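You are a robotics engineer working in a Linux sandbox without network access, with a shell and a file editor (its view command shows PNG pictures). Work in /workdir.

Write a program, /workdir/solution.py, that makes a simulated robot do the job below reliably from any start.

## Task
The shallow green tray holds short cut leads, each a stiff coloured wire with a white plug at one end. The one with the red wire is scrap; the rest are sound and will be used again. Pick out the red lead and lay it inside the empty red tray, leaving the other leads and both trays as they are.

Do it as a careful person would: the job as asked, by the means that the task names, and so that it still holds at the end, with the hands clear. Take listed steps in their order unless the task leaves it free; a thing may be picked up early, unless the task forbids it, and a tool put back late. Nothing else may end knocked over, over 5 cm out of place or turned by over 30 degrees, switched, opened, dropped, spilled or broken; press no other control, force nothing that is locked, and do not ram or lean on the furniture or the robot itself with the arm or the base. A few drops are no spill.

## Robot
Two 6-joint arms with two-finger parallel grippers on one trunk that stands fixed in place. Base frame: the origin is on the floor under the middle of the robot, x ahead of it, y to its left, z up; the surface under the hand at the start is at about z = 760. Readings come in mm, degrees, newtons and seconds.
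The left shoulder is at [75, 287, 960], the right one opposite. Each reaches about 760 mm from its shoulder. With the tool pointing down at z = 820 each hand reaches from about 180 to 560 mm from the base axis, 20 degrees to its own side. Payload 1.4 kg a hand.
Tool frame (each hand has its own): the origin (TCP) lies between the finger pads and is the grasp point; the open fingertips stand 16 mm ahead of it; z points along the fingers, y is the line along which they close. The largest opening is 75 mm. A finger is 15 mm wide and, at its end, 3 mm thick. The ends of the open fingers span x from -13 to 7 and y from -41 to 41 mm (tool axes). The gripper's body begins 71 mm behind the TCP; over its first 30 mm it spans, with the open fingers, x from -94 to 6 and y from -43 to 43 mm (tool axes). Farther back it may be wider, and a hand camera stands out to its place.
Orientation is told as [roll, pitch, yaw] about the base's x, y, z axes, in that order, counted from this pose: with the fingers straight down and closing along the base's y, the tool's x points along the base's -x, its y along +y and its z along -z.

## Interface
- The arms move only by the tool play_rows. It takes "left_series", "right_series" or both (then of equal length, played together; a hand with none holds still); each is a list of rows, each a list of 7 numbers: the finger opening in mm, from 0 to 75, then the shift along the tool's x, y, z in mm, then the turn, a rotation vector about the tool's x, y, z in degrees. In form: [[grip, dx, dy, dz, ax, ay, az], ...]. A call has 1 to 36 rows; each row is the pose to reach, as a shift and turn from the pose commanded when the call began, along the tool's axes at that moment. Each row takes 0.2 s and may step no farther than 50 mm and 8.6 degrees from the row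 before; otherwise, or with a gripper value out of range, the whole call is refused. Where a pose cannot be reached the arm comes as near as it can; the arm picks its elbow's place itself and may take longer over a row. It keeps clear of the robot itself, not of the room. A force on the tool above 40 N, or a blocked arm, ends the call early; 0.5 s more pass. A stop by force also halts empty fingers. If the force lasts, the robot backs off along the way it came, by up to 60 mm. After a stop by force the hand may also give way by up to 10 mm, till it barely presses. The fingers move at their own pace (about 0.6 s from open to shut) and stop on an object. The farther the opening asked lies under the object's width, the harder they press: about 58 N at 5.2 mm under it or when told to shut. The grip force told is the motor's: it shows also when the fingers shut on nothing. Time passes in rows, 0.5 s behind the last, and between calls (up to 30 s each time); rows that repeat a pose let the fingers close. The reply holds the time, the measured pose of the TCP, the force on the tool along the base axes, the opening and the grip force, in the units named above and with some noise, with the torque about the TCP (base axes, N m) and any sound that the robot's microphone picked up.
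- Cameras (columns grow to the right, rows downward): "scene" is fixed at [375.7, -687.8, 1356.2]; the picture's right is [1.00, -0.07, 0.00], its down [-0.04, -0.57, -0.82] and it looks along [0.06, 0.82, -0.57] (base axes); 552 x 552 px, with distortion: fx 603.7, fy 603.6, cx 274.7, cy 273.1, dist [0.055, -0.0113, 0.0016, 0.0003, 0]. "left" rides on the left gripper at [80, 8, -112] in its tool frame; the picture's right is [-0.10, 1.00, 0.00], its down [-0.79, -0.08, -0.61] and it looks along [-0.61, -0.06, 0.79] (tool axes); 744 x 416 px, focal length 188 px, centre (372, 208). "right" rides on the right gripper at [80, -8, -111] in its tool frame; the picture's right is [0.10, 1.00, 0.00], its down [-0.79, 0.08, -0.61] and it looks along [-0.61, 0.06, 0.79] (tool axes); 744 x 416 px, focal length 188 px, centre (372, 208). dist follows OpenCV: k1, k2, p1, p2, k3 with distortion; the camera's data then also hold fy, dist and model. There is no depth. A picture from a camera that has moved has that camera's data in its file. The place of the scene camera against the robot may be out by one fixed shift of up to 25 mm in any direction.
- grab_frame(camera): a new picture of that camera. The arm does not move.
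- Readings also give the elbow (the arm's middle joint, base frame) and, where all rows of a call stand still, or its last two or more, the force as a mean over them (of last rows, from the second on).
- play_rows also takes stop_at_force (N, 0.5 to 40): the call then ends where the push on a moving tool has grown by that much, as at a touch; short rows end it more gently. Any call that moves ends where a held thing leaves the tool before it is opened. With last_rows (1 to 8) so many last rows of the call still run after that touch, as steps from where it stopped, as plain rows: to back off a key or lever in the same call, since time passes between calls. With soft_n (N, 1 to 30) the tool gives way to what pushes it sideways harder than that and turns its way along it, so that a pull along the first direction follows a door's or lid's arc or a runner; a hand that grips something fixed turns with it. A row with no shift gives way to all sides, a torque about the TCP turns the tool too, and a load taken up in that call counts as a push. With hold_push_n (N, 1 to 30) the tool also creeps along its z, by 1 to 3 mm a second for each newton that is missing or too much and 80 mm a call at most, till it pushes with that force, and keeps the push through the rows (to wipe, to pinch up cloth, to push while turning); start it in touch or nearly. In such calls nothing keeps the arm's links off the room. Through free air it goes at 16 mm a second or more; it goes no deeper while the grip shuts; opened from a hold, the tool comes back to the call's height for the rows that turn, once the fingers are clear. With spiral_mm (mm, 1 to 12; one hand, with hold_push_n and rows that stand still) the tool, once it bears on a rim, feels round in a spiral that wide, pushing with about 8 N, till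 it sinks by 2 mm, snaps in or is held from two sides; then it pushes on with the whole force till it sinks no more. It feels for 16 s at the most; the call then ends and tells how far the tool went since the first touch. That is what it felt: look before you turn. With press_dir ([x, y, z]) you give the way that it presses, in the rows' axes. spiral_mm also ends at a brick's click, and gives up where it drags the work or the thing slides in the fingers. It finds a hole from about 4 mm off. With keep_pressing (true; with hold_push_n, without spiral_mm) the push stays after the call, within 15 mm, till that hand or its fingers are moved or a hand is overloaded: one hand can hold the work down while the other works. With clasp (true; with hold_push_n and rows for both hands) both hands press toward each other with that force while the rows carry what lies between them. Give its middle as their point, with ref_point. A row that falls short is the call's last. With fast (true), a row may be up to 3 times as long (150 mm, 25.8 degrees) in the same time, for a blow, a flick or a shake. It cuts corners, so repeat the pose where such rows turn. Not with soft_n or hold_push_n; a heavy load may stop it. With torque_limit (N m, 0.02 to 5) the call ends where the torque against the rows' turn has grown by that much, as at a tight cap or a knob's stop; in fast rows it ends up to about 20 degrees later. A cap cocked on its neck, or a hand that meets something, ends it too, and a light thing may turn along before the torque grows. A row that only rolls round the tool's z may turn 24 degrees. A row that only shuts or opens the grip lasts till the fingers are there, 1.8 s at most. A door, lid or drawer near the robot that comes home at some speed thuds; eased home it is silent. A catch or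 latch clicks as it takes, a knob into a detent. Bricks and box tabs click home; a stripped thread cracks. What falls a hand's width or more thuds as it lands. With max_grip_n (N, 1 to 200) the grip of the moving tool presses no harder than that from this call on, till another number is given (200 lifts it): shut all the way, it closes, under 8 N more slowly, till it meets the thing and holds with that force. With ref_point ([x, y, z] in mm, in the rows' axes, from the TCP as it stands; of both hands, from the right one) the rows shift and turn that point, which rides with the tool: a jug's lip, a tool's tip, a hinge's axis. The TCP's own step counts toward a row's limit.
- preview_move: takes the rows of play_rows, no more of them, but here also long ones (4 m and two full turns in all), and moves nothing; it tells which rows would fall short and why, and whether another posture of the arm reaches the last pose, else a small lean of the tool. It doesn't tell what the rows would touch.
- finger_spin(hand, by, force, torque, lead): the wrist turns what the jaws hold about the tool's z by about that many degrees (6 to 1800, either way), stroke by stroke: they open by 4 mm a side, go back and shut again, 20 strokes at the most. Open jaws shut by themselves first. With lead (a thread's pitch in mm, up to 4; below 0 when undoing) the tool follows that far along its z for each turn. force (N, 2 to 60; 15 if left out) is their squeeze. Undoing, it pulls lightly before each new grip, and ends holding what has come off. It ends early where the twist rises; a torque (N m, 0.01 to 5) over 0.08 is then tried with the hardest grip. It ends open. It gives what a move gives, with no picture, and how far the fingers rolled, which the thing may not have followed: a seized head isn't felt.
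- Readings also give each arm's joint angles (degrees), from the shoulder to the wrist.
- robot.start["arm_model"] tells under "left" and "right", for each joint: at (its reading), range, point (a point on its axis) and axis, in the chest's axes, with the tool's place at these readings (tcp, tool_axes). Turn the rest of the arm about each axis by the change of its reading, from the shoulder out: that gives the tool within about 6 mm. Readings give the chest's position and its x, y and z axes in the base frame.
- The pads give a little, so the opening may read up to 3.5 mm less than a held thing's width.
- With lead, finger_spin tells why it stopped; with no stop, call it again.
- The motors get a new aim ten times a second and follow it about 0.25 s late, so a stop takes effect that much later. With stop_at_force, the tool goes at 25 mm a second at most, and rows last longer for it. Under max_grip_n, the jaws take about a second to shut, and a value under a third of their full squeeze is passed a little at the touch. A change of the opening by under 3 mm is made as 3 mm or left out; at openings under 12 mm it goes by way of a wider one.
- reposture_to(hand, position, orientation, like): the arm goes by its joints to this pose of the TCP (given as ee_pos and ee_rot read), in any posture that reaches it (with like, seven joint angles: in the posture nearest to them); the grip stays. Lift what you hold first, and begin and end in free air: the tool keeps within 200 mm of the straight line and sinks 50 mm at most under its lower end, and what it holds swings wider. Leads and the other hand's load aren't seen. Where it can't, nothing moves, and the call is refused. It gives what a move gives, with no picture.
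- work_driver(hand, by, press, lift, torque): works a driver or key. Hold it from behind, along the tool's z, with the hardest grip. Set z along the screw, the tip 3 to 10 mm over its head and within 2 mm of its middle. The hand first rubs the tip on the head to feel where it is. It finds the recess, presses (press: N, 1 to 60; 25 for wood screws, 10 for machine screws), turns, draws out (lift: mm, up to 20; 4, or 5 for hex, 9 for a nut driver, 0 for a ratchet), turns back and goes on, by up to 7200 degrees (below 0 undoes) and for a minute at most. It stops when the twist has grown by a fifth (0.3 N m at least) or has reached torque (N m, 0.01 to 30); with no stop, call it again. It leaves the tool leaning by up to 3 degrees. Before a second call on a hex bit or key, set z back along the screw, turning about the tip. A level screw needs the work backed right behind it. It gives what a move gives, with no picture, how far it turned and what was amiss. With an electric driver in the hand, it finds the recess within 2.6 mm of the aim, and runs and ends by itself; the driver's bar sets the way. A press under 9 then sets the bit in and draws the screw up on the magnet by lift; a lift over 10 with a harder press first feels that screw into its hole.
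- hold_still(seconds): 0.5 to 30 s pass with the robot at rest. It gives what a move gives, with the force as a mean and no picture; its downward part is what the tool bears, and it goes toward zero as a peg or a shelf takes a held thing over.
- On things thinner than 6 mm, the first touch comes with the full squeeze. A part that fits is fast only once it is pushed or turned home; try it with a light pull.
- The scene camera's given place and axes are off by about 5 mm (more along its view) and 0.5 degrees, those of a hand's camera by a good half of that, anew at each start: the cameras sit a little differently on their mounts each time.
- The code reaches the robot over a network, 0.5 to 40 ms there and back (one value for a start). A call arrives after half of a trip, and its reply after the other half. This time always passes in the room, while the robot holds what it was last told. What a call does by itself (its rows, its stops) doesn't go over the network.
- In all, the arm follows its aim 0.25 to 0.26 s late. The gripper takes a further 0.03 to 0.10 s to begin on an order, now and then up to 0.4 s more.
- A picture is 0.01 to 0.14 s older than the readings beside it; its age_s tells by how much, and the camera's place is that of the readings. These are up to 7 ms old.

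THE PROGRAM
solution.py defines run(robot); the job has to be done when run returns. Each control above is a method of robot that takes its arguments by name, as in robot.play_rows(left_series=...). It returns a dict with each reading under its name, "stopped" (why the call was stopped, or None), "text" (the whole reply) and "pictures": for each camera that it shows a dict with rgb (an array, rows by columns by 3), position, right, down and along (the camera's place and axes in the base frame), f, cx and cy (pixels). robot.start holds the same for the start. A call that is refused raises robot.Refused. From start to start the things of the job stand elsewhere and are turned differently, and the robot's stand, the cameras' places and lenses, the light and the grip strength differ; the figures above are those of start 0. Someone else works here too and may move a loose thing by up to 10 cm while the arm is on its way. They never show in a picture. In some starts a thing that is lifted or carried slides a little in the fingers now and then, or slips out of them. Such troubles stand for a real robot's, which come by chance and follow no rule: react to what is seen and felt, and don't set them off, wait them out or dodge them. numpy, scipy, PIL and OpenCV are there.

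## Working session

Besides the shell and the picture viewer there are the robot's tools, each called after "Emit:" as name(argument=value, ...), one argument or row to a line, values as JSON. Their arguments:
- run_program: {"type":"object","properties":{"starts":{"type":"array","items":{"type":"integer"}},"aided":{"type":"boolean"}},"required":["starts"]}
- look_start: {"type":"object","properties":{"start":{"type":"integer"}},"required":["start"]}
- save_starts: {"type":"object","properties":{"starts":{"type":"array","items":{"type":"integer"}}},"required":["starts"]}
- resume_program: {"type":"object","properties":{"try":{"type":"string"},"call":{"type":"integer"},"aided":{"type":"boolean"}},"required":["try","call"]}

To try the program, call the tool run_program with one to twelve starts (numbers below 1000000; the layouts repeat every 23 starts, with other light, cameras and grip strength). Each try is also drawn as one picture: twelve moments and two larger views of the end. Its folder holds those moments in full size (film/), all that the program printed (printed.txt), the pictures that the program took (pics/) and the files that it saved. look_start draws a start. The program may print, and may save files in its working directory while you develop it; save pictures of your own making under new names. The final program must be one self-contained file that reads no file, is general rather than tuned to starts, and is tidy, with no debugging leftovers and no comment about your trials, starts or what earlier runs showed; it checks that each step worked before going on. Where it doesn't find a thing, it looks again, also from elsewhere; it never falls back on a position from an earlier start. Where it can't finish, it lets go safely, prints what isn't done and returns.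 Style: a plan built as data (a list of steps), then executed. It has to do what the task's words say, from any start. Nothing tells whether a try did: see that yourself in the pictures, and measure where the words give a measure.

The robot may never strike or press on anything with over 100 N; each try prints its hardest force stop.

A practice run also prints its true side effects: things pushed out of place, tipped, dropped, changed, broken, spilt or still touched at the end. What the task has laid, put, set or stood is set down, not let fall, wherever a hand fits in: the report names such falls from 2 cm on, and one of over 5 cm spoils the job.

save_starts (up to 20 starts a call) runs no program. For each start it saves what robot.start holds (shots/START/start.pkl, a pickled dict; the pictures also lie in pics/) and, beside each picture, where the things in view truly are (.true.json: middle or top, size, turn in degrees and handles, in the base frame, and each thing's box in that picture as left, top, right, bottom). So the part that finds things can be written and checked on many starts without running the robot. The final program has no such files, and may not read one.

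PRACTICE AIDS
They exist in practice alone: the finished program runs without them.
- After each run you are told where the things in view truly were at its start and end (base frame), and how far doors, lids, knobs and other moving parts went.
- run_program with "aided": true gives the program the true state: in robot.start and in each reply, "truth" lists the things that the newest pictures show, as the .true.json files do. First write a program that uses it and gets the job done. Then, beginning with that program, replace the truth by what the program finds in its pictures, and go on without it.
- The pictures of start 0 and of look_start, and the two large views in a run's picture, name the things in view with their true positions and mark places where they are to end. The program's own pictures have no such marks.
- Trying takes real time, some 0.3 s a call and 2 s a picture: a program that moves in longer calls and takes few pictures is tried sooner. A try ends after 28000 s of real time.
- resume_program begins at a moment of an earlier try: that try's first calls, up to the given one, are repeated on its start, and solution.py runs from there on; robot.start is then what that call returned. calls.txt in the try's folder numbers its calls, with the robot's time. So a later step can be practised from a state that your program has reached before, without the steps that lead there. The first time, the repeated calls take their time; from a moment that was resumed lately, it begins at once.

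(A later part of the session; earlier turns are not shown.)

View /workdir/dev/sheet0.png

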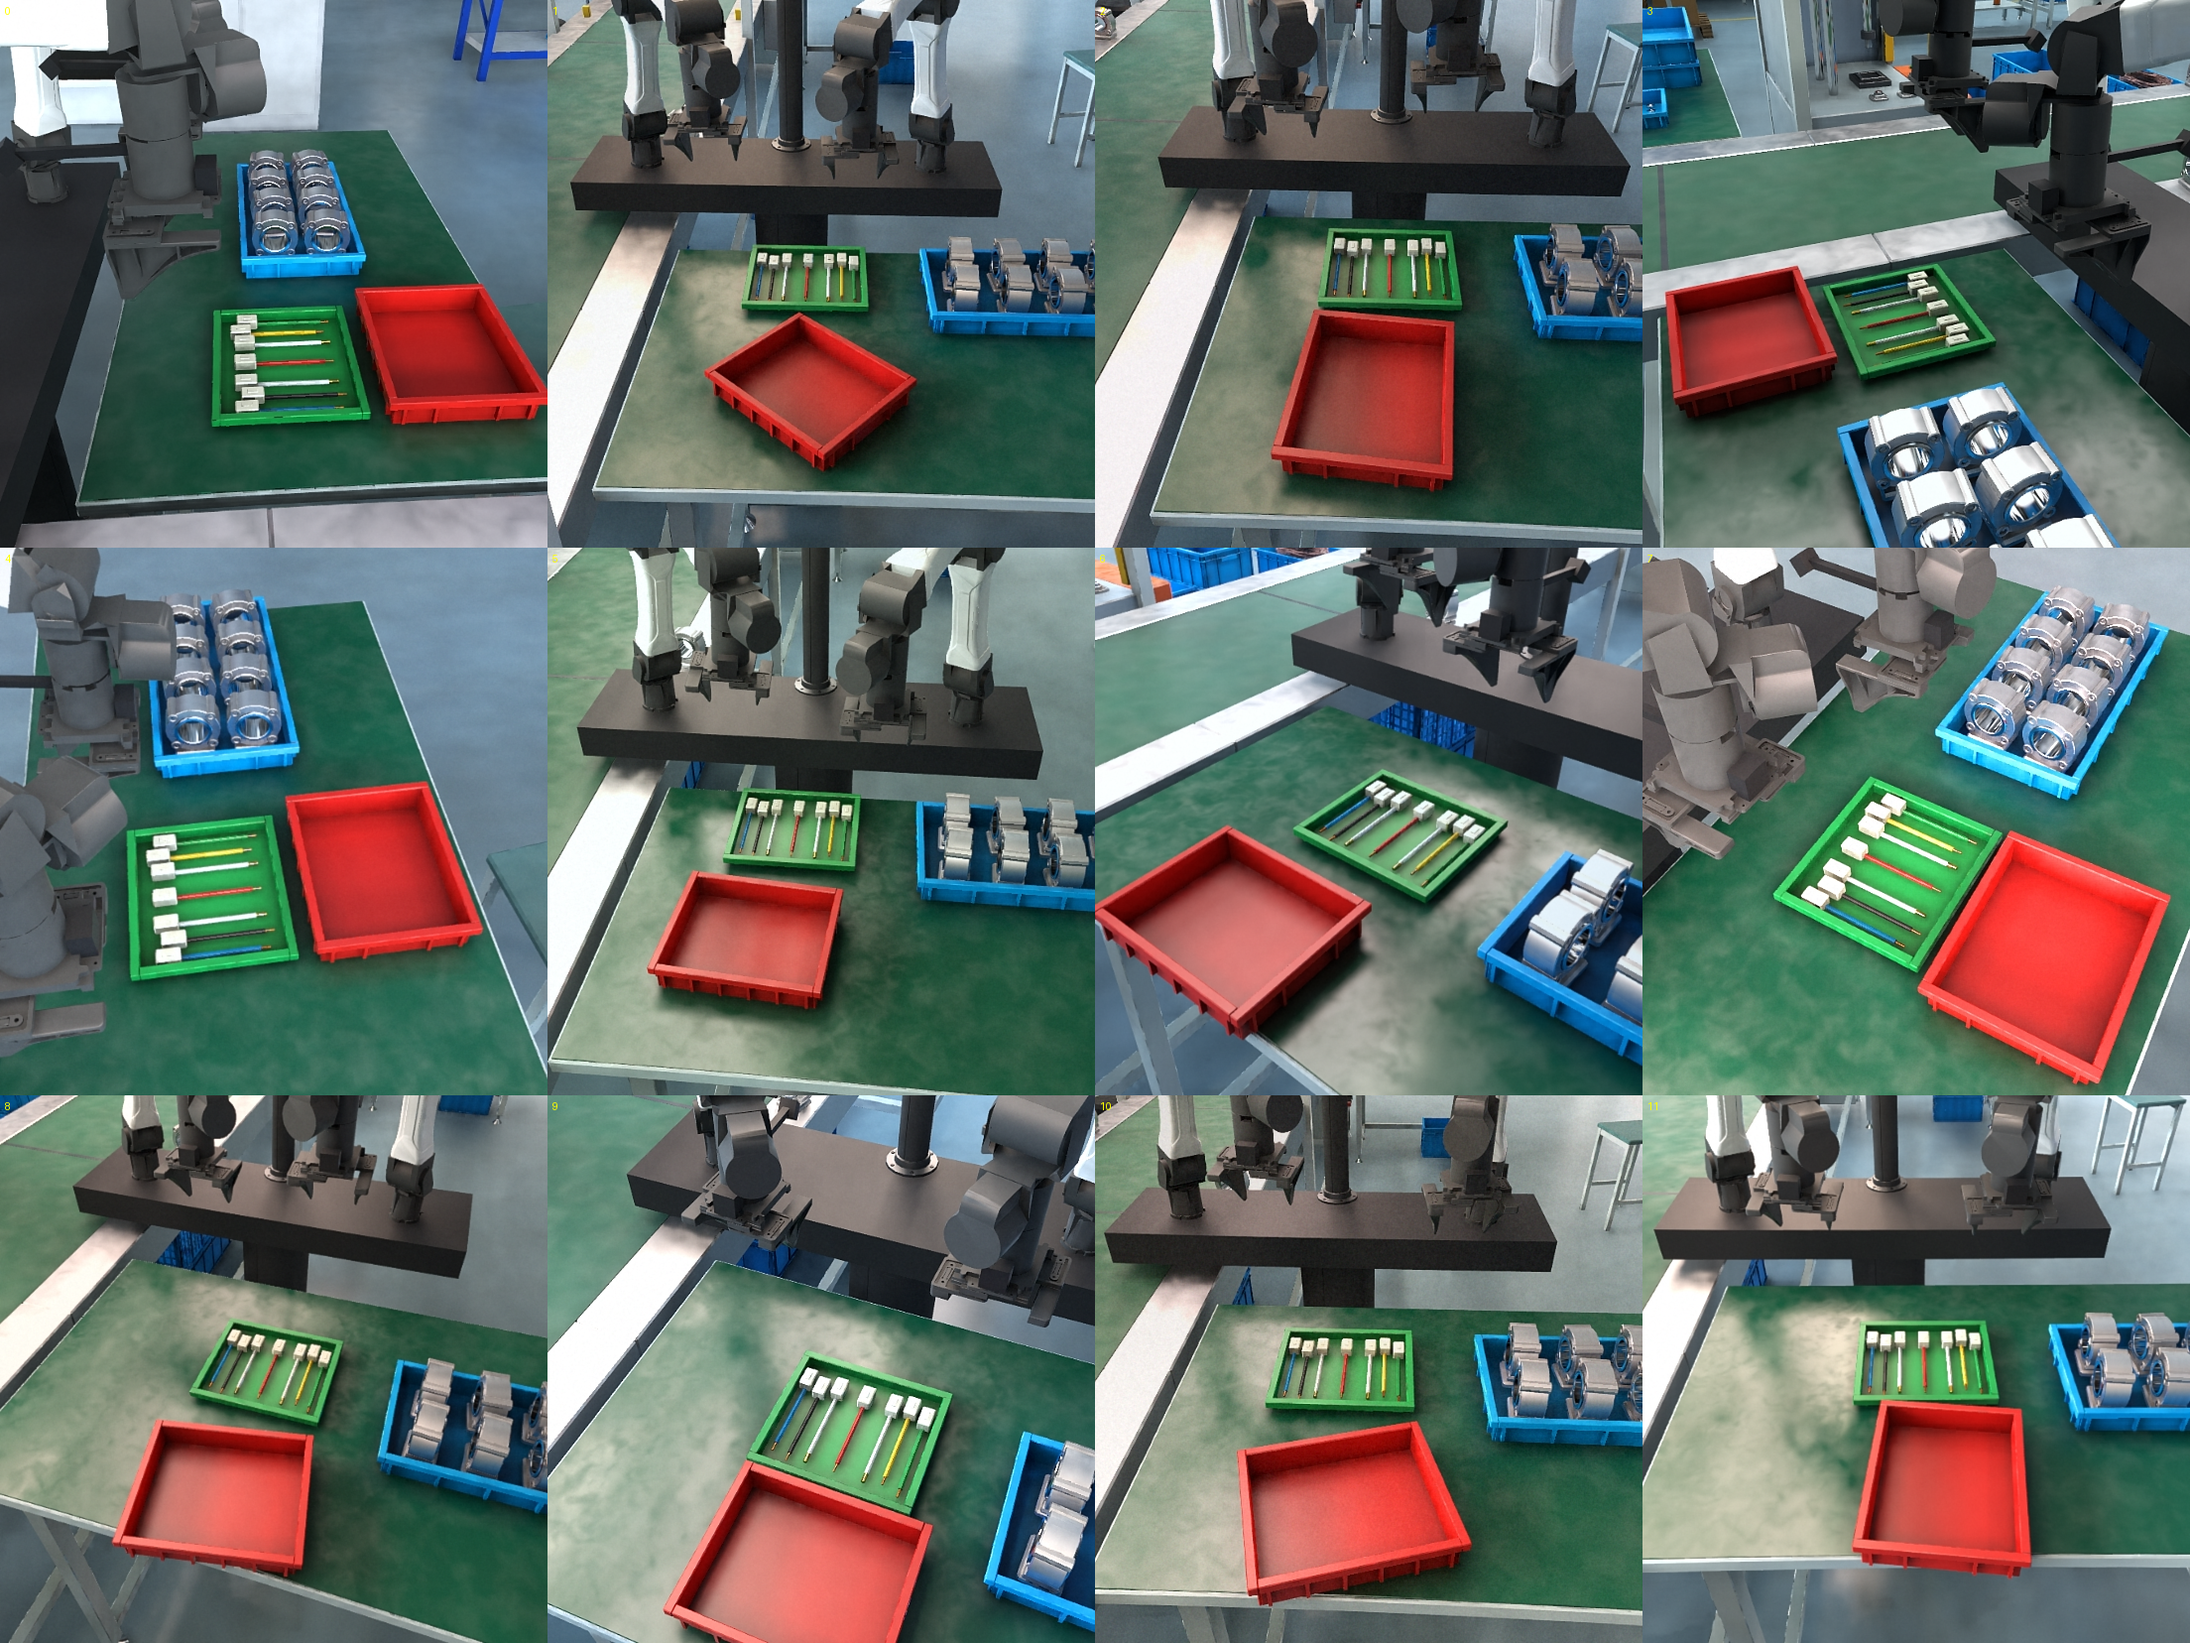

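View /workdir/dev/sheet1.png

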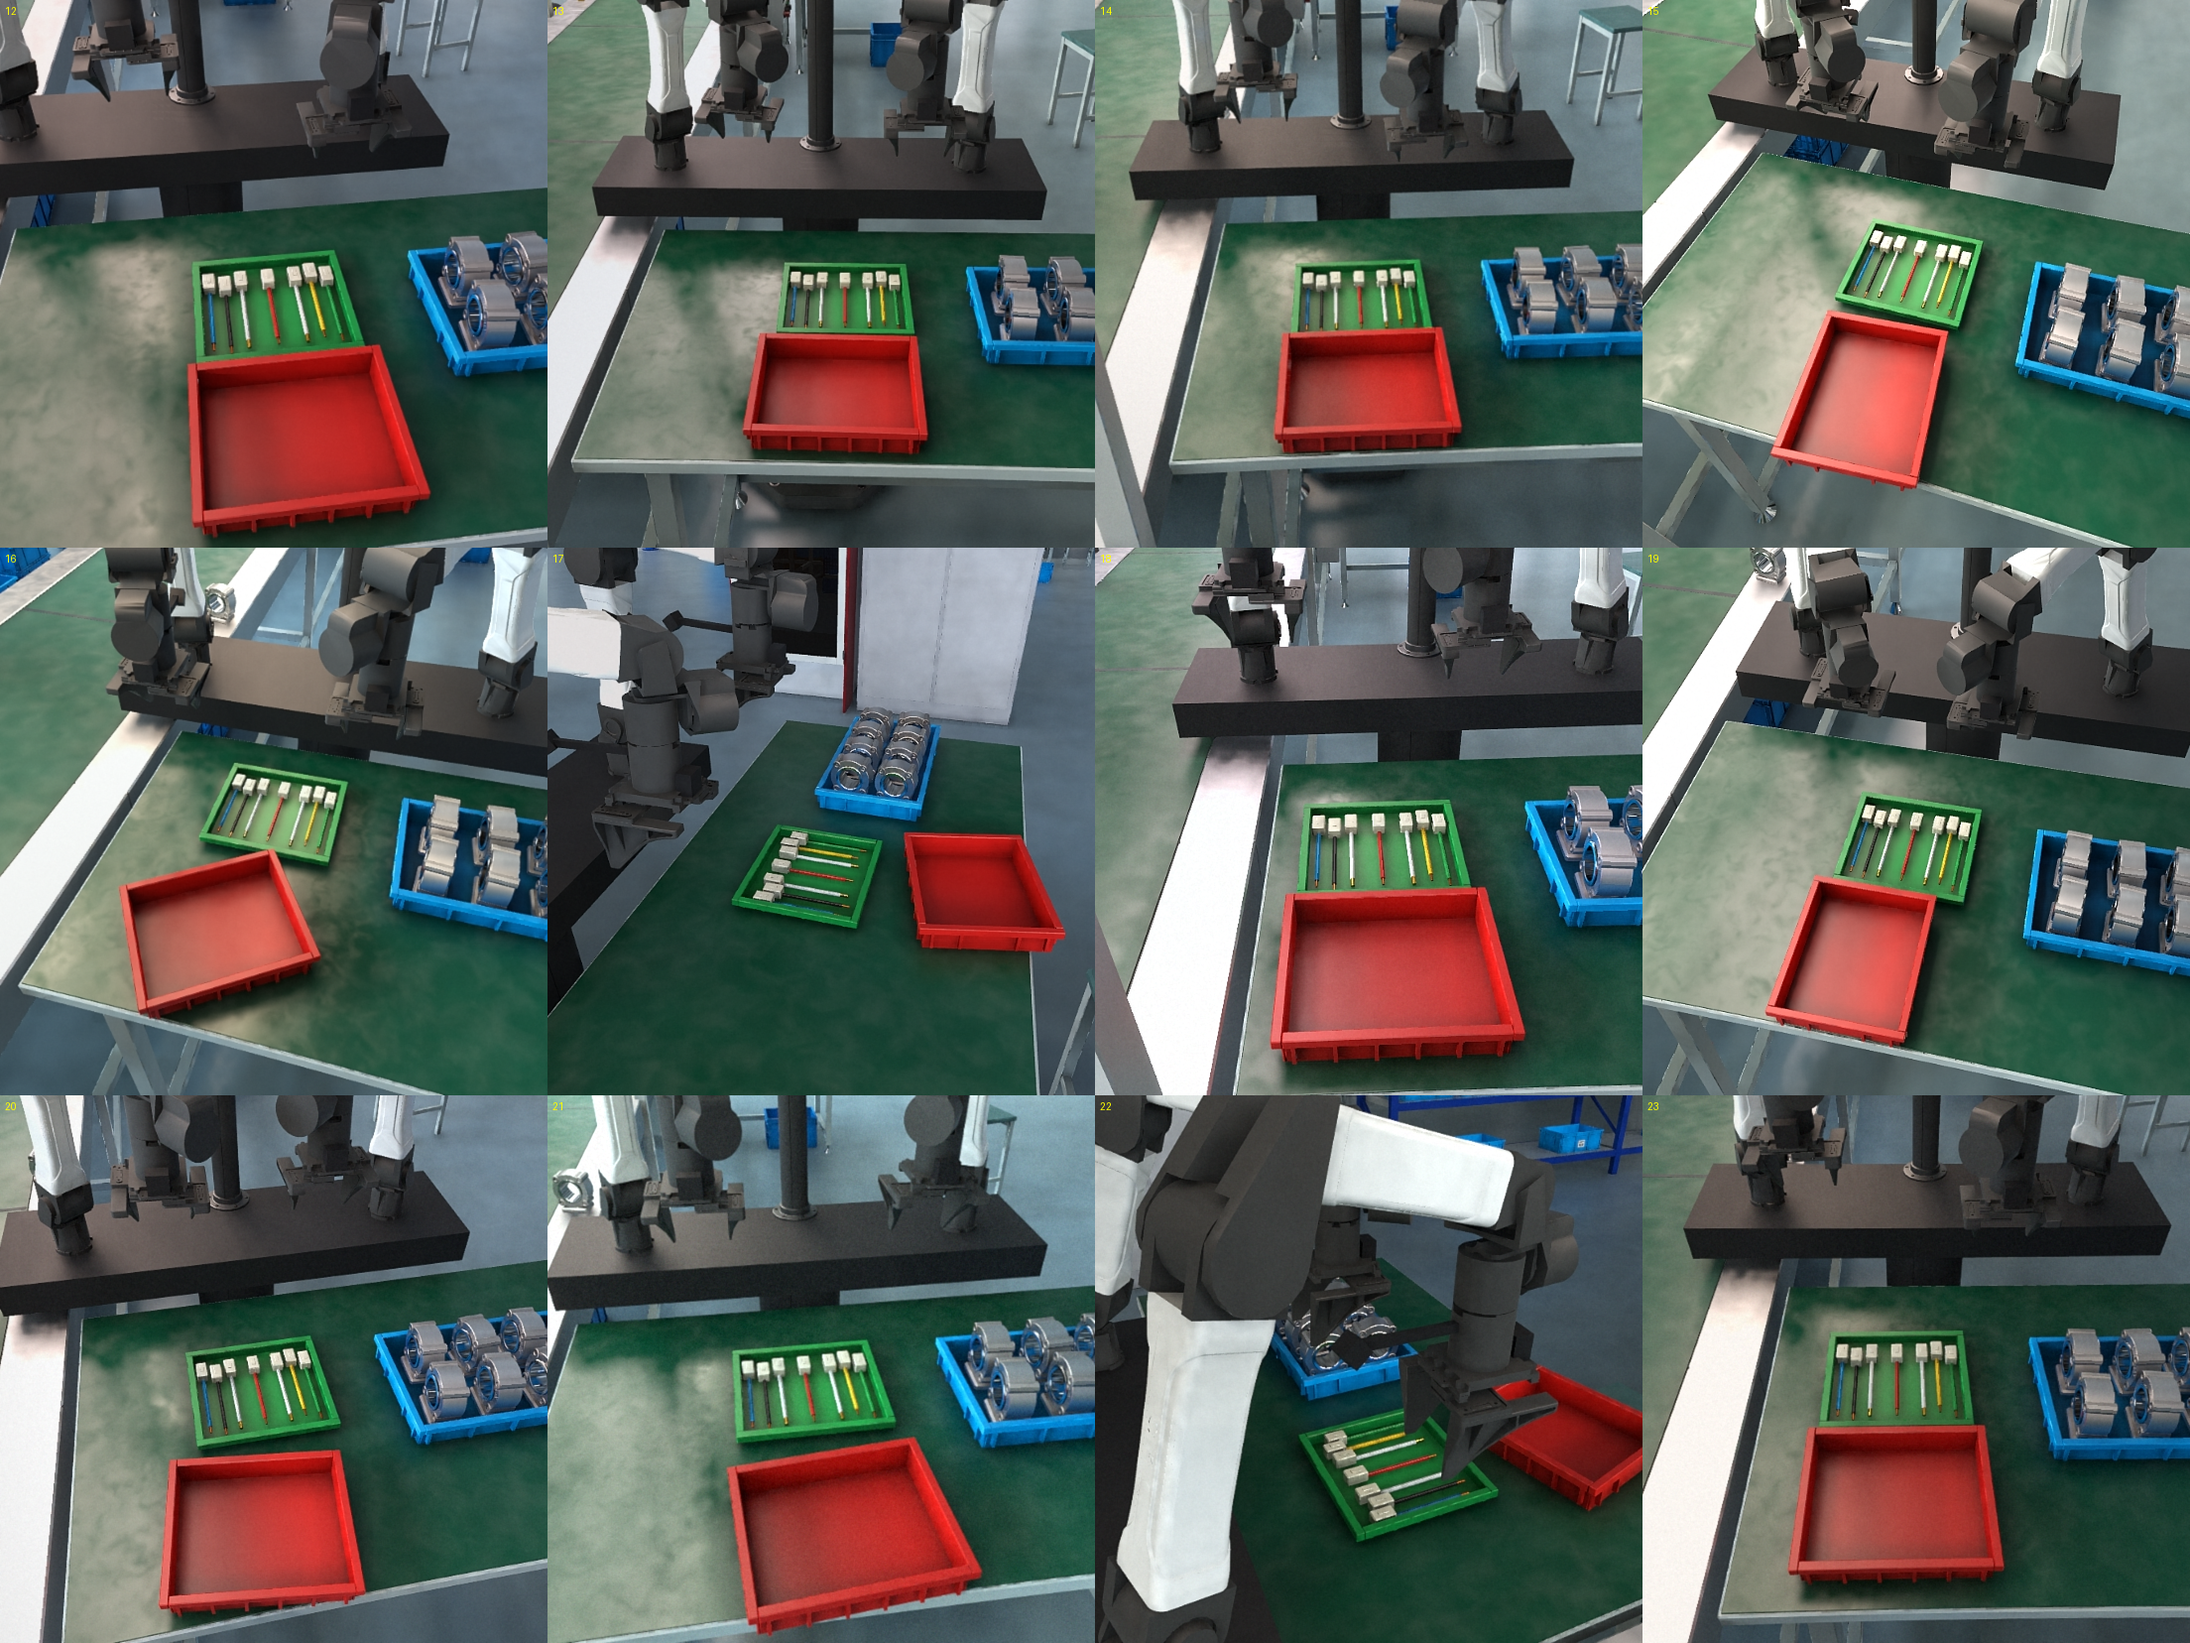

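```bash
cd /workdir; python3 -c "
import json,pickle,numpy as np
for s in range(40):
    T={}
    for c in ['scene','left','right']:
        for t in json.load(open(f'shots/{s}/pics/000_{c}.true.json'))['things']:
            T[(t['name'],tuple(t.get('centre',t.get('top'))))]=t
    d=pickle.load(open(f'shots/{s}/start.pkl','rb'))
    print('==',s,d['left_ee_pos'],d['right_ee_pos'],d['chest position'],d['pictures']['scene']['position'],d['pictures']['scene']['f'])
    if s>=25: continue
    for k,t in T.items():
        if 'casting' in t['name']: continue
        print('   ',t['name'],k[1],t['size'],t['yaw'])
" > dev/truth.txt; head -150 dev/truth.txt; grep == dev/truth.txt
```

```text
== 0 [258.8, 82.5, 1020.1] [284.3, -172.8, 1018.7] [0.0, -0.1, 960.1] [ 375.7 -687.8 1356.2] 603.7
    stiff lead (450.0, -59.0, 772.0) [140.0, 18.0, 16.0] 0.0
    red reject tray (670.0, -59.0, 764.0) [216.0, 176.0] 90.0
    stiff lead (450.0, -146.0, 772.0) [140.0, 18.0, 16.0] 0.0
    stiff lead (458.0, -123.0, 772.0) [140.0, 18.0, 16.0] 0.0
    crimped lead (450.0, -99.0, 772.0) [140.0, 18.0, 16.0] 0.0
    stiff lead (455.0, 28.0, 772.0) [140.0, 18.0, 16.0] 0.0
    stiff lead (445.0, 5.0, 772.0) [140.0, 18.0, 16.0] 0.0
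    crimped lead (450.0, -19.0, 772.0) [140.0, 18.0, 16.0] 0.0
    crimped lead tray (450.0, -59.0, 770.0) [200.0, 220.0, 20.0] 0.0
    tray (500.0, 341.0, 782.0) [380.0, 210.0, 45.0] 90.0
== 1 [303.9, 133.8, 961.6] [312.8, -117.6, 993.5] [-0.0, -0.1, 959.9] [1501.6   84.6 1509.7] 737.6
    stiff lead (364.0, 50.0, 772.0) [140.0, 18.0, 16.0] 0.0
    red reject tray (673.0, 66.0, 764.0) [216.0, 176.0] 48.0
    stiff lead (369.0, 137.0, 772.0) [140.0, 18.0, 16.0] 0.0
    stiff lead (359.0, 114.0, 772.0) [140.0, 18.0, 16.0] 0.0
    crimped lead (364.0, 90.0, 772.0) [140.0, 18.0, 16.0] 0.0
    crimped lead tray (364.0, 50.0, 770.0) [200.0, 220.0, 20.0] 0.0
    crimped lead (364.0, 10.0, 772.0) [140.0, 18.0, 16.0] 0.0
    stiff lead (364.0, -37.0, 772.0) [140.0, 18.0, 16.0] 0.0
    stiff lead (372.0, -14.0, 772.0) [140.0, 18.0, 16.0] 0.0
    tray (414.0, 450.0, 782.0) [380.0, 210.0, 45.0] 90.0
    red reject tray (673.0, 66.0, 782.0) [240.0, 200.0, 45.0] 48.0
== 2 [261.1, 78.3, 1017.6] [293.8, -156.0, 985.1] [0.0, 0.1, 959.9] [1115.7   -7.5 1358. ] 582.1
    stiff lead (368.0, 0.0, 772.0) [140.0, 18.0, 16.0] 0.0
    red reject tray (642.0, -21.0, 764.0) [216.0, 176.0] -5.0
    stiff lead (368.0, -87.0, 772.0) [140.0, 18.0, 16.0] 0.0
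    stiff lead (376.0, -64.0, 772.0) [140.0, 18.0, 16.0] 0.0
    crimped lead (368.0, -40.0, 772.0) [140.0, 18.0, 16.0] 0.0
    stiff lead (363.0, 64.0, 772.0) [140.0, 18.0, 16.0] 0.0
    stiff lead (373.0, 87.0, 772.0) [140.0, 18.0, 16.0] 0.0
    crimped lead (368.0, 40.0, 772.0) [140.0, 18.0, 16.0] 0.0
    crimped lead tray (368.0, 0.0, 770.0) [200.0, 220.0, 20.0] 0.0
    tray (418.0, 400.0, 782.0) [380.0, 210.0, 45.0] 90.0
    red reject tray (642.0, -21.0, 782.0) [240.0, 200.0, 45.0] -5.0
== 3 [272.8, 29.5, 961.7] [317.0, -232.8, 1018.1] [-0.2, -0.0, 959.9] [ 694.1  502.5 1314.4] 599.0
    stiff lead (450.0, -161.0, 772.0) [140.0, 18.0, 16.0] 0.0
    red reject tray (677.0, -186.0, 764.0) [216.0, 176.0] -89.0
    stiff lead (455.0, -74.0, 772.0) [140.0, 18.0, 16.0] 0.0
    stiff lead (450.0, -248.0, 772.0) [140.0, 18.0, 16.0] 0.0
    crimped lead (450.0, -201.0, 772.0) [140.0, 18.0, 16.0] 0.0
    stiff lead (458.0, -225.0, 772.0) [140.0, 18.0, 16.0] 0.0
    stiff lead (445.0, -97.0, 772.0) [140.0, 18.0, 16.0] 0.0
    crimped lead (450.0, -121.0, 772.0) [140.0, 18.0, 16.0] 0.0
    crimped lead tray (450.0, -161.0, 770.0) [200.0, 220.0, 20.0] 0.0
    tray (500.0, 239.0, 782.0) [380.0, 210.0, 45.0] 90.0
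== 4 [301.6, 254.4, 960.9] [271.3, -27.0, 983.3] [0.0, -0.1, 960.2] [ 461.6 -342.2 1567.9] 737.6
    stiff lead (450.0, 199.0, 772.0) [140.0, 18.0, 16.0] 0.0
    red reject tray (670.0, 199.0, 764.0) [216.0, 176.0] 90.0
    stiff lead (445.0, 263.0, 772.0) [140.0, 18.0, 16.0] 0.0
    crimped lead (450.0, 239.0, 772.0) [140.0, 18.0, 16.0] 0.0
    stiff lead (455.0, 286.0, 772.0) [140.0, 18.0, 16.0] 0.0
    crimped lead (450.0, 159.0, 772.0) [140.0, 18.0, 16.0] 0.0
    crimped lead tray (450.0, 199.0, 770.0) [200.0, 220.0, 20.0] 0.0
    stiff lead (458.0, 135.0, 772.0) [140.0, 18.0, 16.0] 0.0
    stiff lead (450.0, 112.0, 772.0) [140.0, 18.0, 16.0] 0.0
    red reject tray (670.0, 199.0, 782.0) [240.0, 200.0, 45.0] 90.0
    tray (500.0, 599.0, 782.0) [380.0, 210.0, 45.0] 90.0
== 5 [301.9, 142.1, 961.6] [255.9, -92.6, 1003.0] [-0.1, -0.1, 959.9] [1301.8  120.1 1579. ] 737.6
    stiff lead (319.0, 0.0, 772.0) [140.0, 18.0, 16.0] 0.0
    red reject tray (590.0, -32.0, 764.0) [216.0, 176.0] -95.0
    stiff lead (324.0, 87.0, 772.0) [140.0, 18.0, 16.0] 0.0
    stiff lead (314.0, 64.0, 772.0) [140.0, 18.0, 16.0] 0.0
    crimped lead (319.0, 40.0, 772.0) [140.0, 18.0, 16.0] 0.0
    stiff lead (319.0, -87.0, 772.0) [140.0, 18.0, 16.0] 0.0
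    stiff lead (327.0, -64.0, 772.0) [140.0, 18.0, 16.0] 0.0
    crimped lead (319.0, -40.0, 772.0) [140.0, 18.0, 16.0] 0.0
    crimped lead tray (319.0, 0.0, 770.0) [200.0, 220.0, 20.0] 0.0
    tray (369.0, 400.0, 782.0) [380.0, 210.0, 45.0] 90.0
== 6 [307.8, 125.2, 961.9] [266.2, -71.2, 1006.6] [-0.1, -0.1, 960.0] [1043.1  450.2 1308.6] 658.0
    stiff lead (450.0, 47.0, 772.0) [140.0, 18.0, 16.0] 0.0
    red reject tray (721.0, 11.0, 764.0) [216.0, 176.0] 90.0
    stiff lead (445.0, 111.0, 772.0) [140.0, 18.0, 16.0] 0.0
    stiff lead (455.0, 134.0, 772.0) [140.0, 18.0, 16.0] 0.0
    crimped lead (450.0, 87.0, 772.0) [140.0, 18.0, 16.0] 0.0
    crimped lead (450.0, 7.0, 772.0) [140.0, 18.0, 16.0] 0.0
    crimped lead tray (450.0, 47.0, 770.0) [200.0, 220.0, 20.0] 0.0
    stiff lead (458.0, -17.0, 772.0) [140.0, 18.0, 16.0] 0.0
    stiff lead (450.0, -40.0, 772.0) [140.0, 18.0, 16.0] 0.0
    tray (500.0, 447.0, 782.0) [380.0, 210.0, 45.0] 90.0
== 7 [325.6, 219.8, 961.5] [272.3, -29.6, 961.1] [0.1, 0.0, 960.1] [ 687.8 -348.7 1513. ] 737.6
    stiff lead (400.0, 114.0, 772.0) [140.0, 18.0, 16.0] 0.0
    red reject tray (615.0, 96.0, 764.0) [216.0, 176.0] 91.0
    stiff lead (405.0, 201.0, 772.0) [140.0, 18.0, 16.0] 0.0
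    stiff lead (395.0, 178.0, 772.0) [140.0, 18.0, 16.0] 0.0
    crimped lead (400.0, 154.0, 772.0) [140.0, 18.0, 16.0] 0.0
    stiff lead (400.0, 27.0, 772.0) [140.0, 18.0, 16.0] 0.0
    stiff lead (408.0, 50.0, 772.0) [140.0, 18.0, 16.0] 0.0
    crimped lead tray (400.0, 114.0, 770.0) [200.0, 220.0, 20.0] 0.0
    crimped lead (400.0, 74.0, 772.0) [140.0, 18.0, 16.0] 0.0
    red reject tray (615.0, 96.0, 782.0) [240.0, 200.0, 45.0] 91.0
    tray (450.0, 514.0, 782.0) [380.0, 210.0, 45.0] 90.0
== 8 [280.4, 181.9, 1000.3] [267.1, -56.4, 961.4] [0.0, 0.1, 960.1] [1148.6  333.  1444.9] 544.8
    stiff lead (500.0, 139.0, 772.0) [140.0, 18.0, 16.0] 0.0
    red reject tray (765.0, 151.0, 764.0) [216.0, 176.0] 100.0
    stiff lead (495.0, 203.0, 772.0) [140.0, 18.0, 16.0] 0.0
    stiff lead (500.0, 52.0, 772.0) [140.0, 18.0, 16.0] 0.0
    crimped lead (500.0, 179.0, 772.0) [140.0, 18.0, 16.0] 0.0
    stiff lead (505.0, 226.0, 772.0) [140.0, 18.0, 16.0] 0.0
    stiff lead (508.0, 75.0, 772.0) [140.0, 18.0, 16.0] 0.0
    crimped lead (500.0, 99.0, 772.0) [140.0, 18.0, 16.0] 0.0
    crimped lead tray (500.0, 139.0, 770.0) [200.0, 220.0, 20.0] 0.0
== 9 [329.7, 218.8, 961.0] [320.6, -91.5, 961.8] [0.0, -0.1, 959.8] [ 948.7  250.7 1527.1] 694.1
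    stiff lead (450.0, 82.0, 772.0) [140.0, 18.0, 16.0] 0.0
    red reject tray (666.0, 104.0, 764.0) [216.0, 176.0] 90.0
    stiff lead (455.0, 169.0, 772.0) [140.0, 18.0, 16.0] 0.0
    stiff lead (445.0, 146.0, 772.0) [140.0, 18.0, 16.0] 0.0
    stiff lead (450.0, -5.0, 772.0) [140.0, 18.0, 16.0] 0.0
    crimped lead (450.0, 122.0, 772.0) [140.0, 18.0, 16.0] 0.0
    stiff lead (458.0, 18.0, 772.0) [140.0, 18.0, 16.0] 0.0
    crimped lead (450.0, 42.0, 772.0) [140.0, 18.0, 16.0] 0.0
    crimped lead tray (450.0, 82.0, 770.0) [200.0, 220.0, 20.0] 0.0
    tray (500.0, 482.0, 782.0) [380.0, 210.0, 45.0] 90.0
    red reject tray (666.0, 104.0, 782.0) [240.0, 200.0, 45.0] 90.0
== 10 [322.7, 227.0, 961.4] [261.2, -75.6, 985.6] [-0.1, -0.3, 960.0] [1227.1  110.7 1345.4] 587.2
    stiff lead (457.0, 50.0, 772.0) [140.0, 18.0, 16.0] 0.0
    red reject tray (743.0, 72.0, 764.0) [216.0, 176.0] 106.0
    stiff lead (462.0, 137.0, 772.0) [140.0, 18.0, 16.0] 0.0
    stiff lead (452.0, 114.0, 772.0) [140.0, 18.0, 16.0] 0.0
    crimped lead (457.0, 90.0, 772.0) [140.0, 18.0, 16.0] 0.0
    stiff lead (457.0, -37.0, 772.0) [140.0, 18.0, 16.0] 0.0
    stiff lead (465.0, -14.0, 772.0) [140.0, 18.0, 16.0] 0.0
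    crimped lead (457.0, 10.0, 772.0) [140.0, 18.0, 16.0] 0.0
    crimped lead tray (457.0, 50.0, 770.0) [200.0, 220.0, 20.0] 0.0
    tray (507.0, 450.0, 782.0) [380.0, 210.0, 45.0] 90.0
== 11 [349.9, 182.1, 962.0] [316.5, -105.6, 962.1] [-0.0, -0.1, 959.9] [1174.2   48.5 1392.4] 593.6
    stiff lead (450.0, 71.0, 772.0) [140.0, 18.0, 16.0] 0.0
    red reject tray (705.0, 92.0, 764.0) [216.0, 176.0] 174.0
    stiff lead (455.0, 158.0, 772.0) [140.0, 18.0, 16.0] 0.0
    stiff lead (445.0, 135.0, 772.0) [140.0, 18.0, 16.0] 0.0
    crimped lead (450.0, 111.0, 772.0) [140.0, 18.0, 16.0] 0.0
    stiff lead (450.0, -16.0, 772.0) [140.0, 18.0, 16.0] 0.0
    stiff lead (458.0, 7.0, 772.0) [140.0, 18.0, 16.0] 0.0
    crimped lead tray (450.0, 71.0, 770.0) [200.0, 220.0, 20.0] 0.0
    crimped lead (450.0, 31.0, 772.0) [140.0, 18.0, 16.0] 0.0
    tray (500.0, 471.0, 782.0) [380.0, 210.0, 45.0] 90.0
    red reject tray (705.0, 92.0, 782.0) [240.0, 200.0, 45.0] 174.0
== 12 [341.4, 199.6, 961.2] [265.6, -76.4, 1022.0] [0.1, -0.0, 959.9] [1091.5    6.4 1400.9] 623.6
    stiff lead (450.0, 89.0, 772.0) [140.0, 18.0, 16.0] 0.0
    red reject tray (670.0, 89.0, 764.0) [216.0, 176.0] 90.0
    stiff lead (455.0, 176.0, 772.0) [140.0, 18.0, 16.0] 0.0
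    stiff lead (445.0, 153.0, 772.0) [140.0, 18.0, 16.0] 0.0
    crimped lead (450.0, 129.0, 772.0) [140.0, 18.0, 16.0] 0.0
    crimped lead tray (450.0, 89.0, 770.0) [200.0, 220.0, 20.0] 0.0
    crimped lead (450.0, 49.0, 772.0) [140.0, 18.0, 16.0] 0.0
    stiff lead (458.0, 25.0, 772.0) [140.0, 18.0, 16.0] 0.0
    stiff lead (450.0, 2.0, 772.0) [140.0, 18.0, 16.0] 0.0
    tray (500.0, 489.0, 782.0) [380.0, 210.0, 45.0] 90.0
    red reject tray (670.0, 89.0, 782.0) [240.0, 200.0, 45.0] 90.0
== 13 [283.7, 175.9, 1000.6] [251.8, -104.1, 1015.7] [-0.1, 0.0, 959.9] [1407.7   55.5 1502.1] 737.6
== 0 [258.8, 82.5, 1020.1] [284.3, -172.8, 1018.7] [0.0, -0.1, 960.1] [ 375.7 -687.8 1356.2] 603.7
== 1 [303.9, 133.8, 961.6] [312.8, -117.6, 993.5] [-0.0, -0.1, 959.9] [1501.6   84.6 1509.7] 737.6
== 2 [261.1, 78.3, 1017.6] [293.8, -156.0, 985.1] [0.0, 0.1, 959.9] [1115.7   -7.5 1358. ] 582.1
== 3 [272.8, 29.5, 961.7] [317.0, -232.8, 1018.1] [-0.2, -0.0, 959.9] [ 694.1  502.5 1314.4] 599.0
== 4 [301.6, 254.4, 960.9] [271.3, -27.0, 983.3] [0.0, -0.1, 960.2] [ 461.6 -342.2 1567.9] 737.6
== 5 [301.9, 142.1, 961.6] [255.9, -92.6, 1003.0] [-0.1, -0.1, 959.9] [1301.8  120.1 1579. ] 737.6
== 6 [307.8, 125.2, 961.9] [266.2, -71.2, 1006.6] [-0.1, -0.1, 960.0] [1043.1  450.2 1308.6] 658.0
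== 7 [325.6, 219.8, 961.5] [272.3, -29.6, 961.1] [0.1, 0.0, 960.1] [ 687.8 -348.7 1513. ] 737.6
== 8 [280.4, 181.9, 1000.3] [267.1, -56.4, 961.4] [0.0, 0.1, 960.1] [1148.6  333.  1444.9] 544.8
== 9 [329.7, 218.8, 961.0] [320.6, -91.5, 961.8] [0.0, -0.1, 959.8] [ 948.7  250.7 1527.1] 694.1
== 10 [322.7, 227.0, 961.4] [261.2, -75.6, 985.6] [-0.1, -0.3, 960.0] [1227.1  110.7 1345.4] 587.2
== 11 [349.9, 182.1, 962.0] [316.5, -105.6, 962.1] [-0.0, -0.1, 959.9] [1174.2   48.5 1392.4] 593.6
== 12 [341.4, 199.6, 961.2] [265.6, -76.4, 1022.0] [0.1, -0.0, 959.9] [1091.5    6.4 1400.9] 623.6
== 13 [283.7, 175.9, 1000.6] [251.8, -104.1, 1015.7] [-0.1, 0.0, 959.9] [1407.7   55.5 1502.1] 737.6
== 14 [318.7, 105.1, 961.9] [290.4, -160.7, 1024.7] [-0.0, -0.1, 960.1] [1465.2  -35.8 1516.5] 737.6
== 15 [328.8, 211.9, 960.3] [269.5, -47.4, 962.1] [-0.1, -0.0, 960.1] [1034.   289.5 1506.7] 529.9
== 16 [322.0, 94.0, 961.1] [322.4, -228.0, 961.6] [-0.1, 0.0, 960.2] [1028.8  108.1 1441.9] 544.7
== 17 [289.3, 270.8, 1017.5] [272.0, -12.1, 962.2] [-0.2, -0.1, 960.1] [ 665.4 -528.8 1372.1] 581.9
== 18 [271.4, 35.0, 962.1] [304.8, -249.8, 1028.8] [-0.0, -0.0, 959.9] [1134.5 -129.5 1326.4] 627.0
== 19 [319.9, 98.6, 961.6] [304.6, -134.2, 961.5] [0.1, 0.0, 959.9] [1224.4  149.5 1766.2] 737.6
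== 20 [249.1, 113.9, 1019.8] [247.1, -114.9, 1025.8] [0.1, 0.0, 959.9] [1009.  -122.  1468.9] 579.0
== 21 [298.2, 147.0, 985.5] [290.6, -164.2, 984.2] [-0.1, -0.1, 959.9] [1115.6  -98.1 1351.8] 611.3
== 22 [318.2, 96.6, 962.5] [342.0, -195.4, 961.3] [0.0, -0.1, 960.0] [  72.6 -646.6 1344.7] 647.6
== 23 [321.2, 95.5, 961.6] [275.6, -187.8, 1014.7] [-0.0, 0.1, 960.0] [1052.4  -61.5 1433.8] 580.5
== 24 [324.8, 221.9, 998.9] [257.8, -85.0, 1019.3] [-0.2, -0.1, 960.2] [ 952.3   67.4 1609.9] 510.9
== 25 [351.6, 179.3, 962.0] [306.4, -128.6, 961.5] [-0.1, 0.1, 960.2] [1060.5 -168.1 1376.4] 707.1
== 26 [267.9, 48.2, 962.5] [326.5, -322.4, 960.9] [-0.1, -0.1, 960.0] [ 776.  -609.5 1445.6] 737.6
== 27 [266.5, 288.2, 960.9] [272.8, 0.8, 961.8] [0.0, 0.0, 960.0] [ 706.7 -294.2 1539.2] 640.3
== 28 [309.3, 122.7, 961.7] [306.1, -131.2, 962.2] [0.1, 0.0, 960.1] [1301.3 -260.4 1546.6] 737.6
== 29 [293.6, 161.3, 1008.9] [248.5, -111.5, 1022.2] [-0.3, 0.1, 960.0] [1137.5  145.7 1377.3] 570.4
== 30 [301.5, 250.6, 960.9] [266.7, -51.5, 961.7] [-0.1, -0.0, 960.0] [1340.8  252.  1551.6] 737.6
== 31 [334.9, 207.4, 961.6] [271.5, -32.3, 986.5] [0.0, -0.0, 960.0] [ 801.4 -349.8 1549.7] 578.2
== 32 [296.8, 154.4, 999.1] [321.7, -87.6, 961.7] [-0.0, -0.1, 960.1] [1421.6  140.8 1544.6] 737.6
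== 33 [327.0, 218.7, 1000.9] [266.1, -53.6, 961.7] [0.1, -0.1, 960.0] [1001.3  209.8 1582.5] 504.2
== 34 [317.4, 236.3, 961.3] [318.7, -103.7, 962.5] [-0.0, 0.0, 960.0] [1172.  -111.1 1344.5] 665.7
== 35 [310.6, 245.3, 1013.9] [320.1, -95.6, 961.4] [-0.0, 0.2, 960.1] [1106.8   89.6 1375.6] 603.4
== 36 [339.1, 203.5, 960.8] [267.1, -57.6, 1004.4] [0.0, 0.1, 960.0] [1061.8   61.9 1376.6] 589.3
== 37 [304.5, 137.1, 961.7] [305.3, -128.1, 1004.3] [0.0, -0.1, 960.0] [1414.8  267.2 1523.9] 737.6
== 38 [354.6, 268.4, 960.1] [323.5, -79.5, 961.9] [0.2, -0.2, 960.0] [1028.9  138.3 1541.8] 540.5
== 39 [314.6, 107.1, 961.6] [349.6, -237.5, 961.4] [0.0, -0.1, 959.7] [1124.3 -146.2 1327.2] 626.4
```

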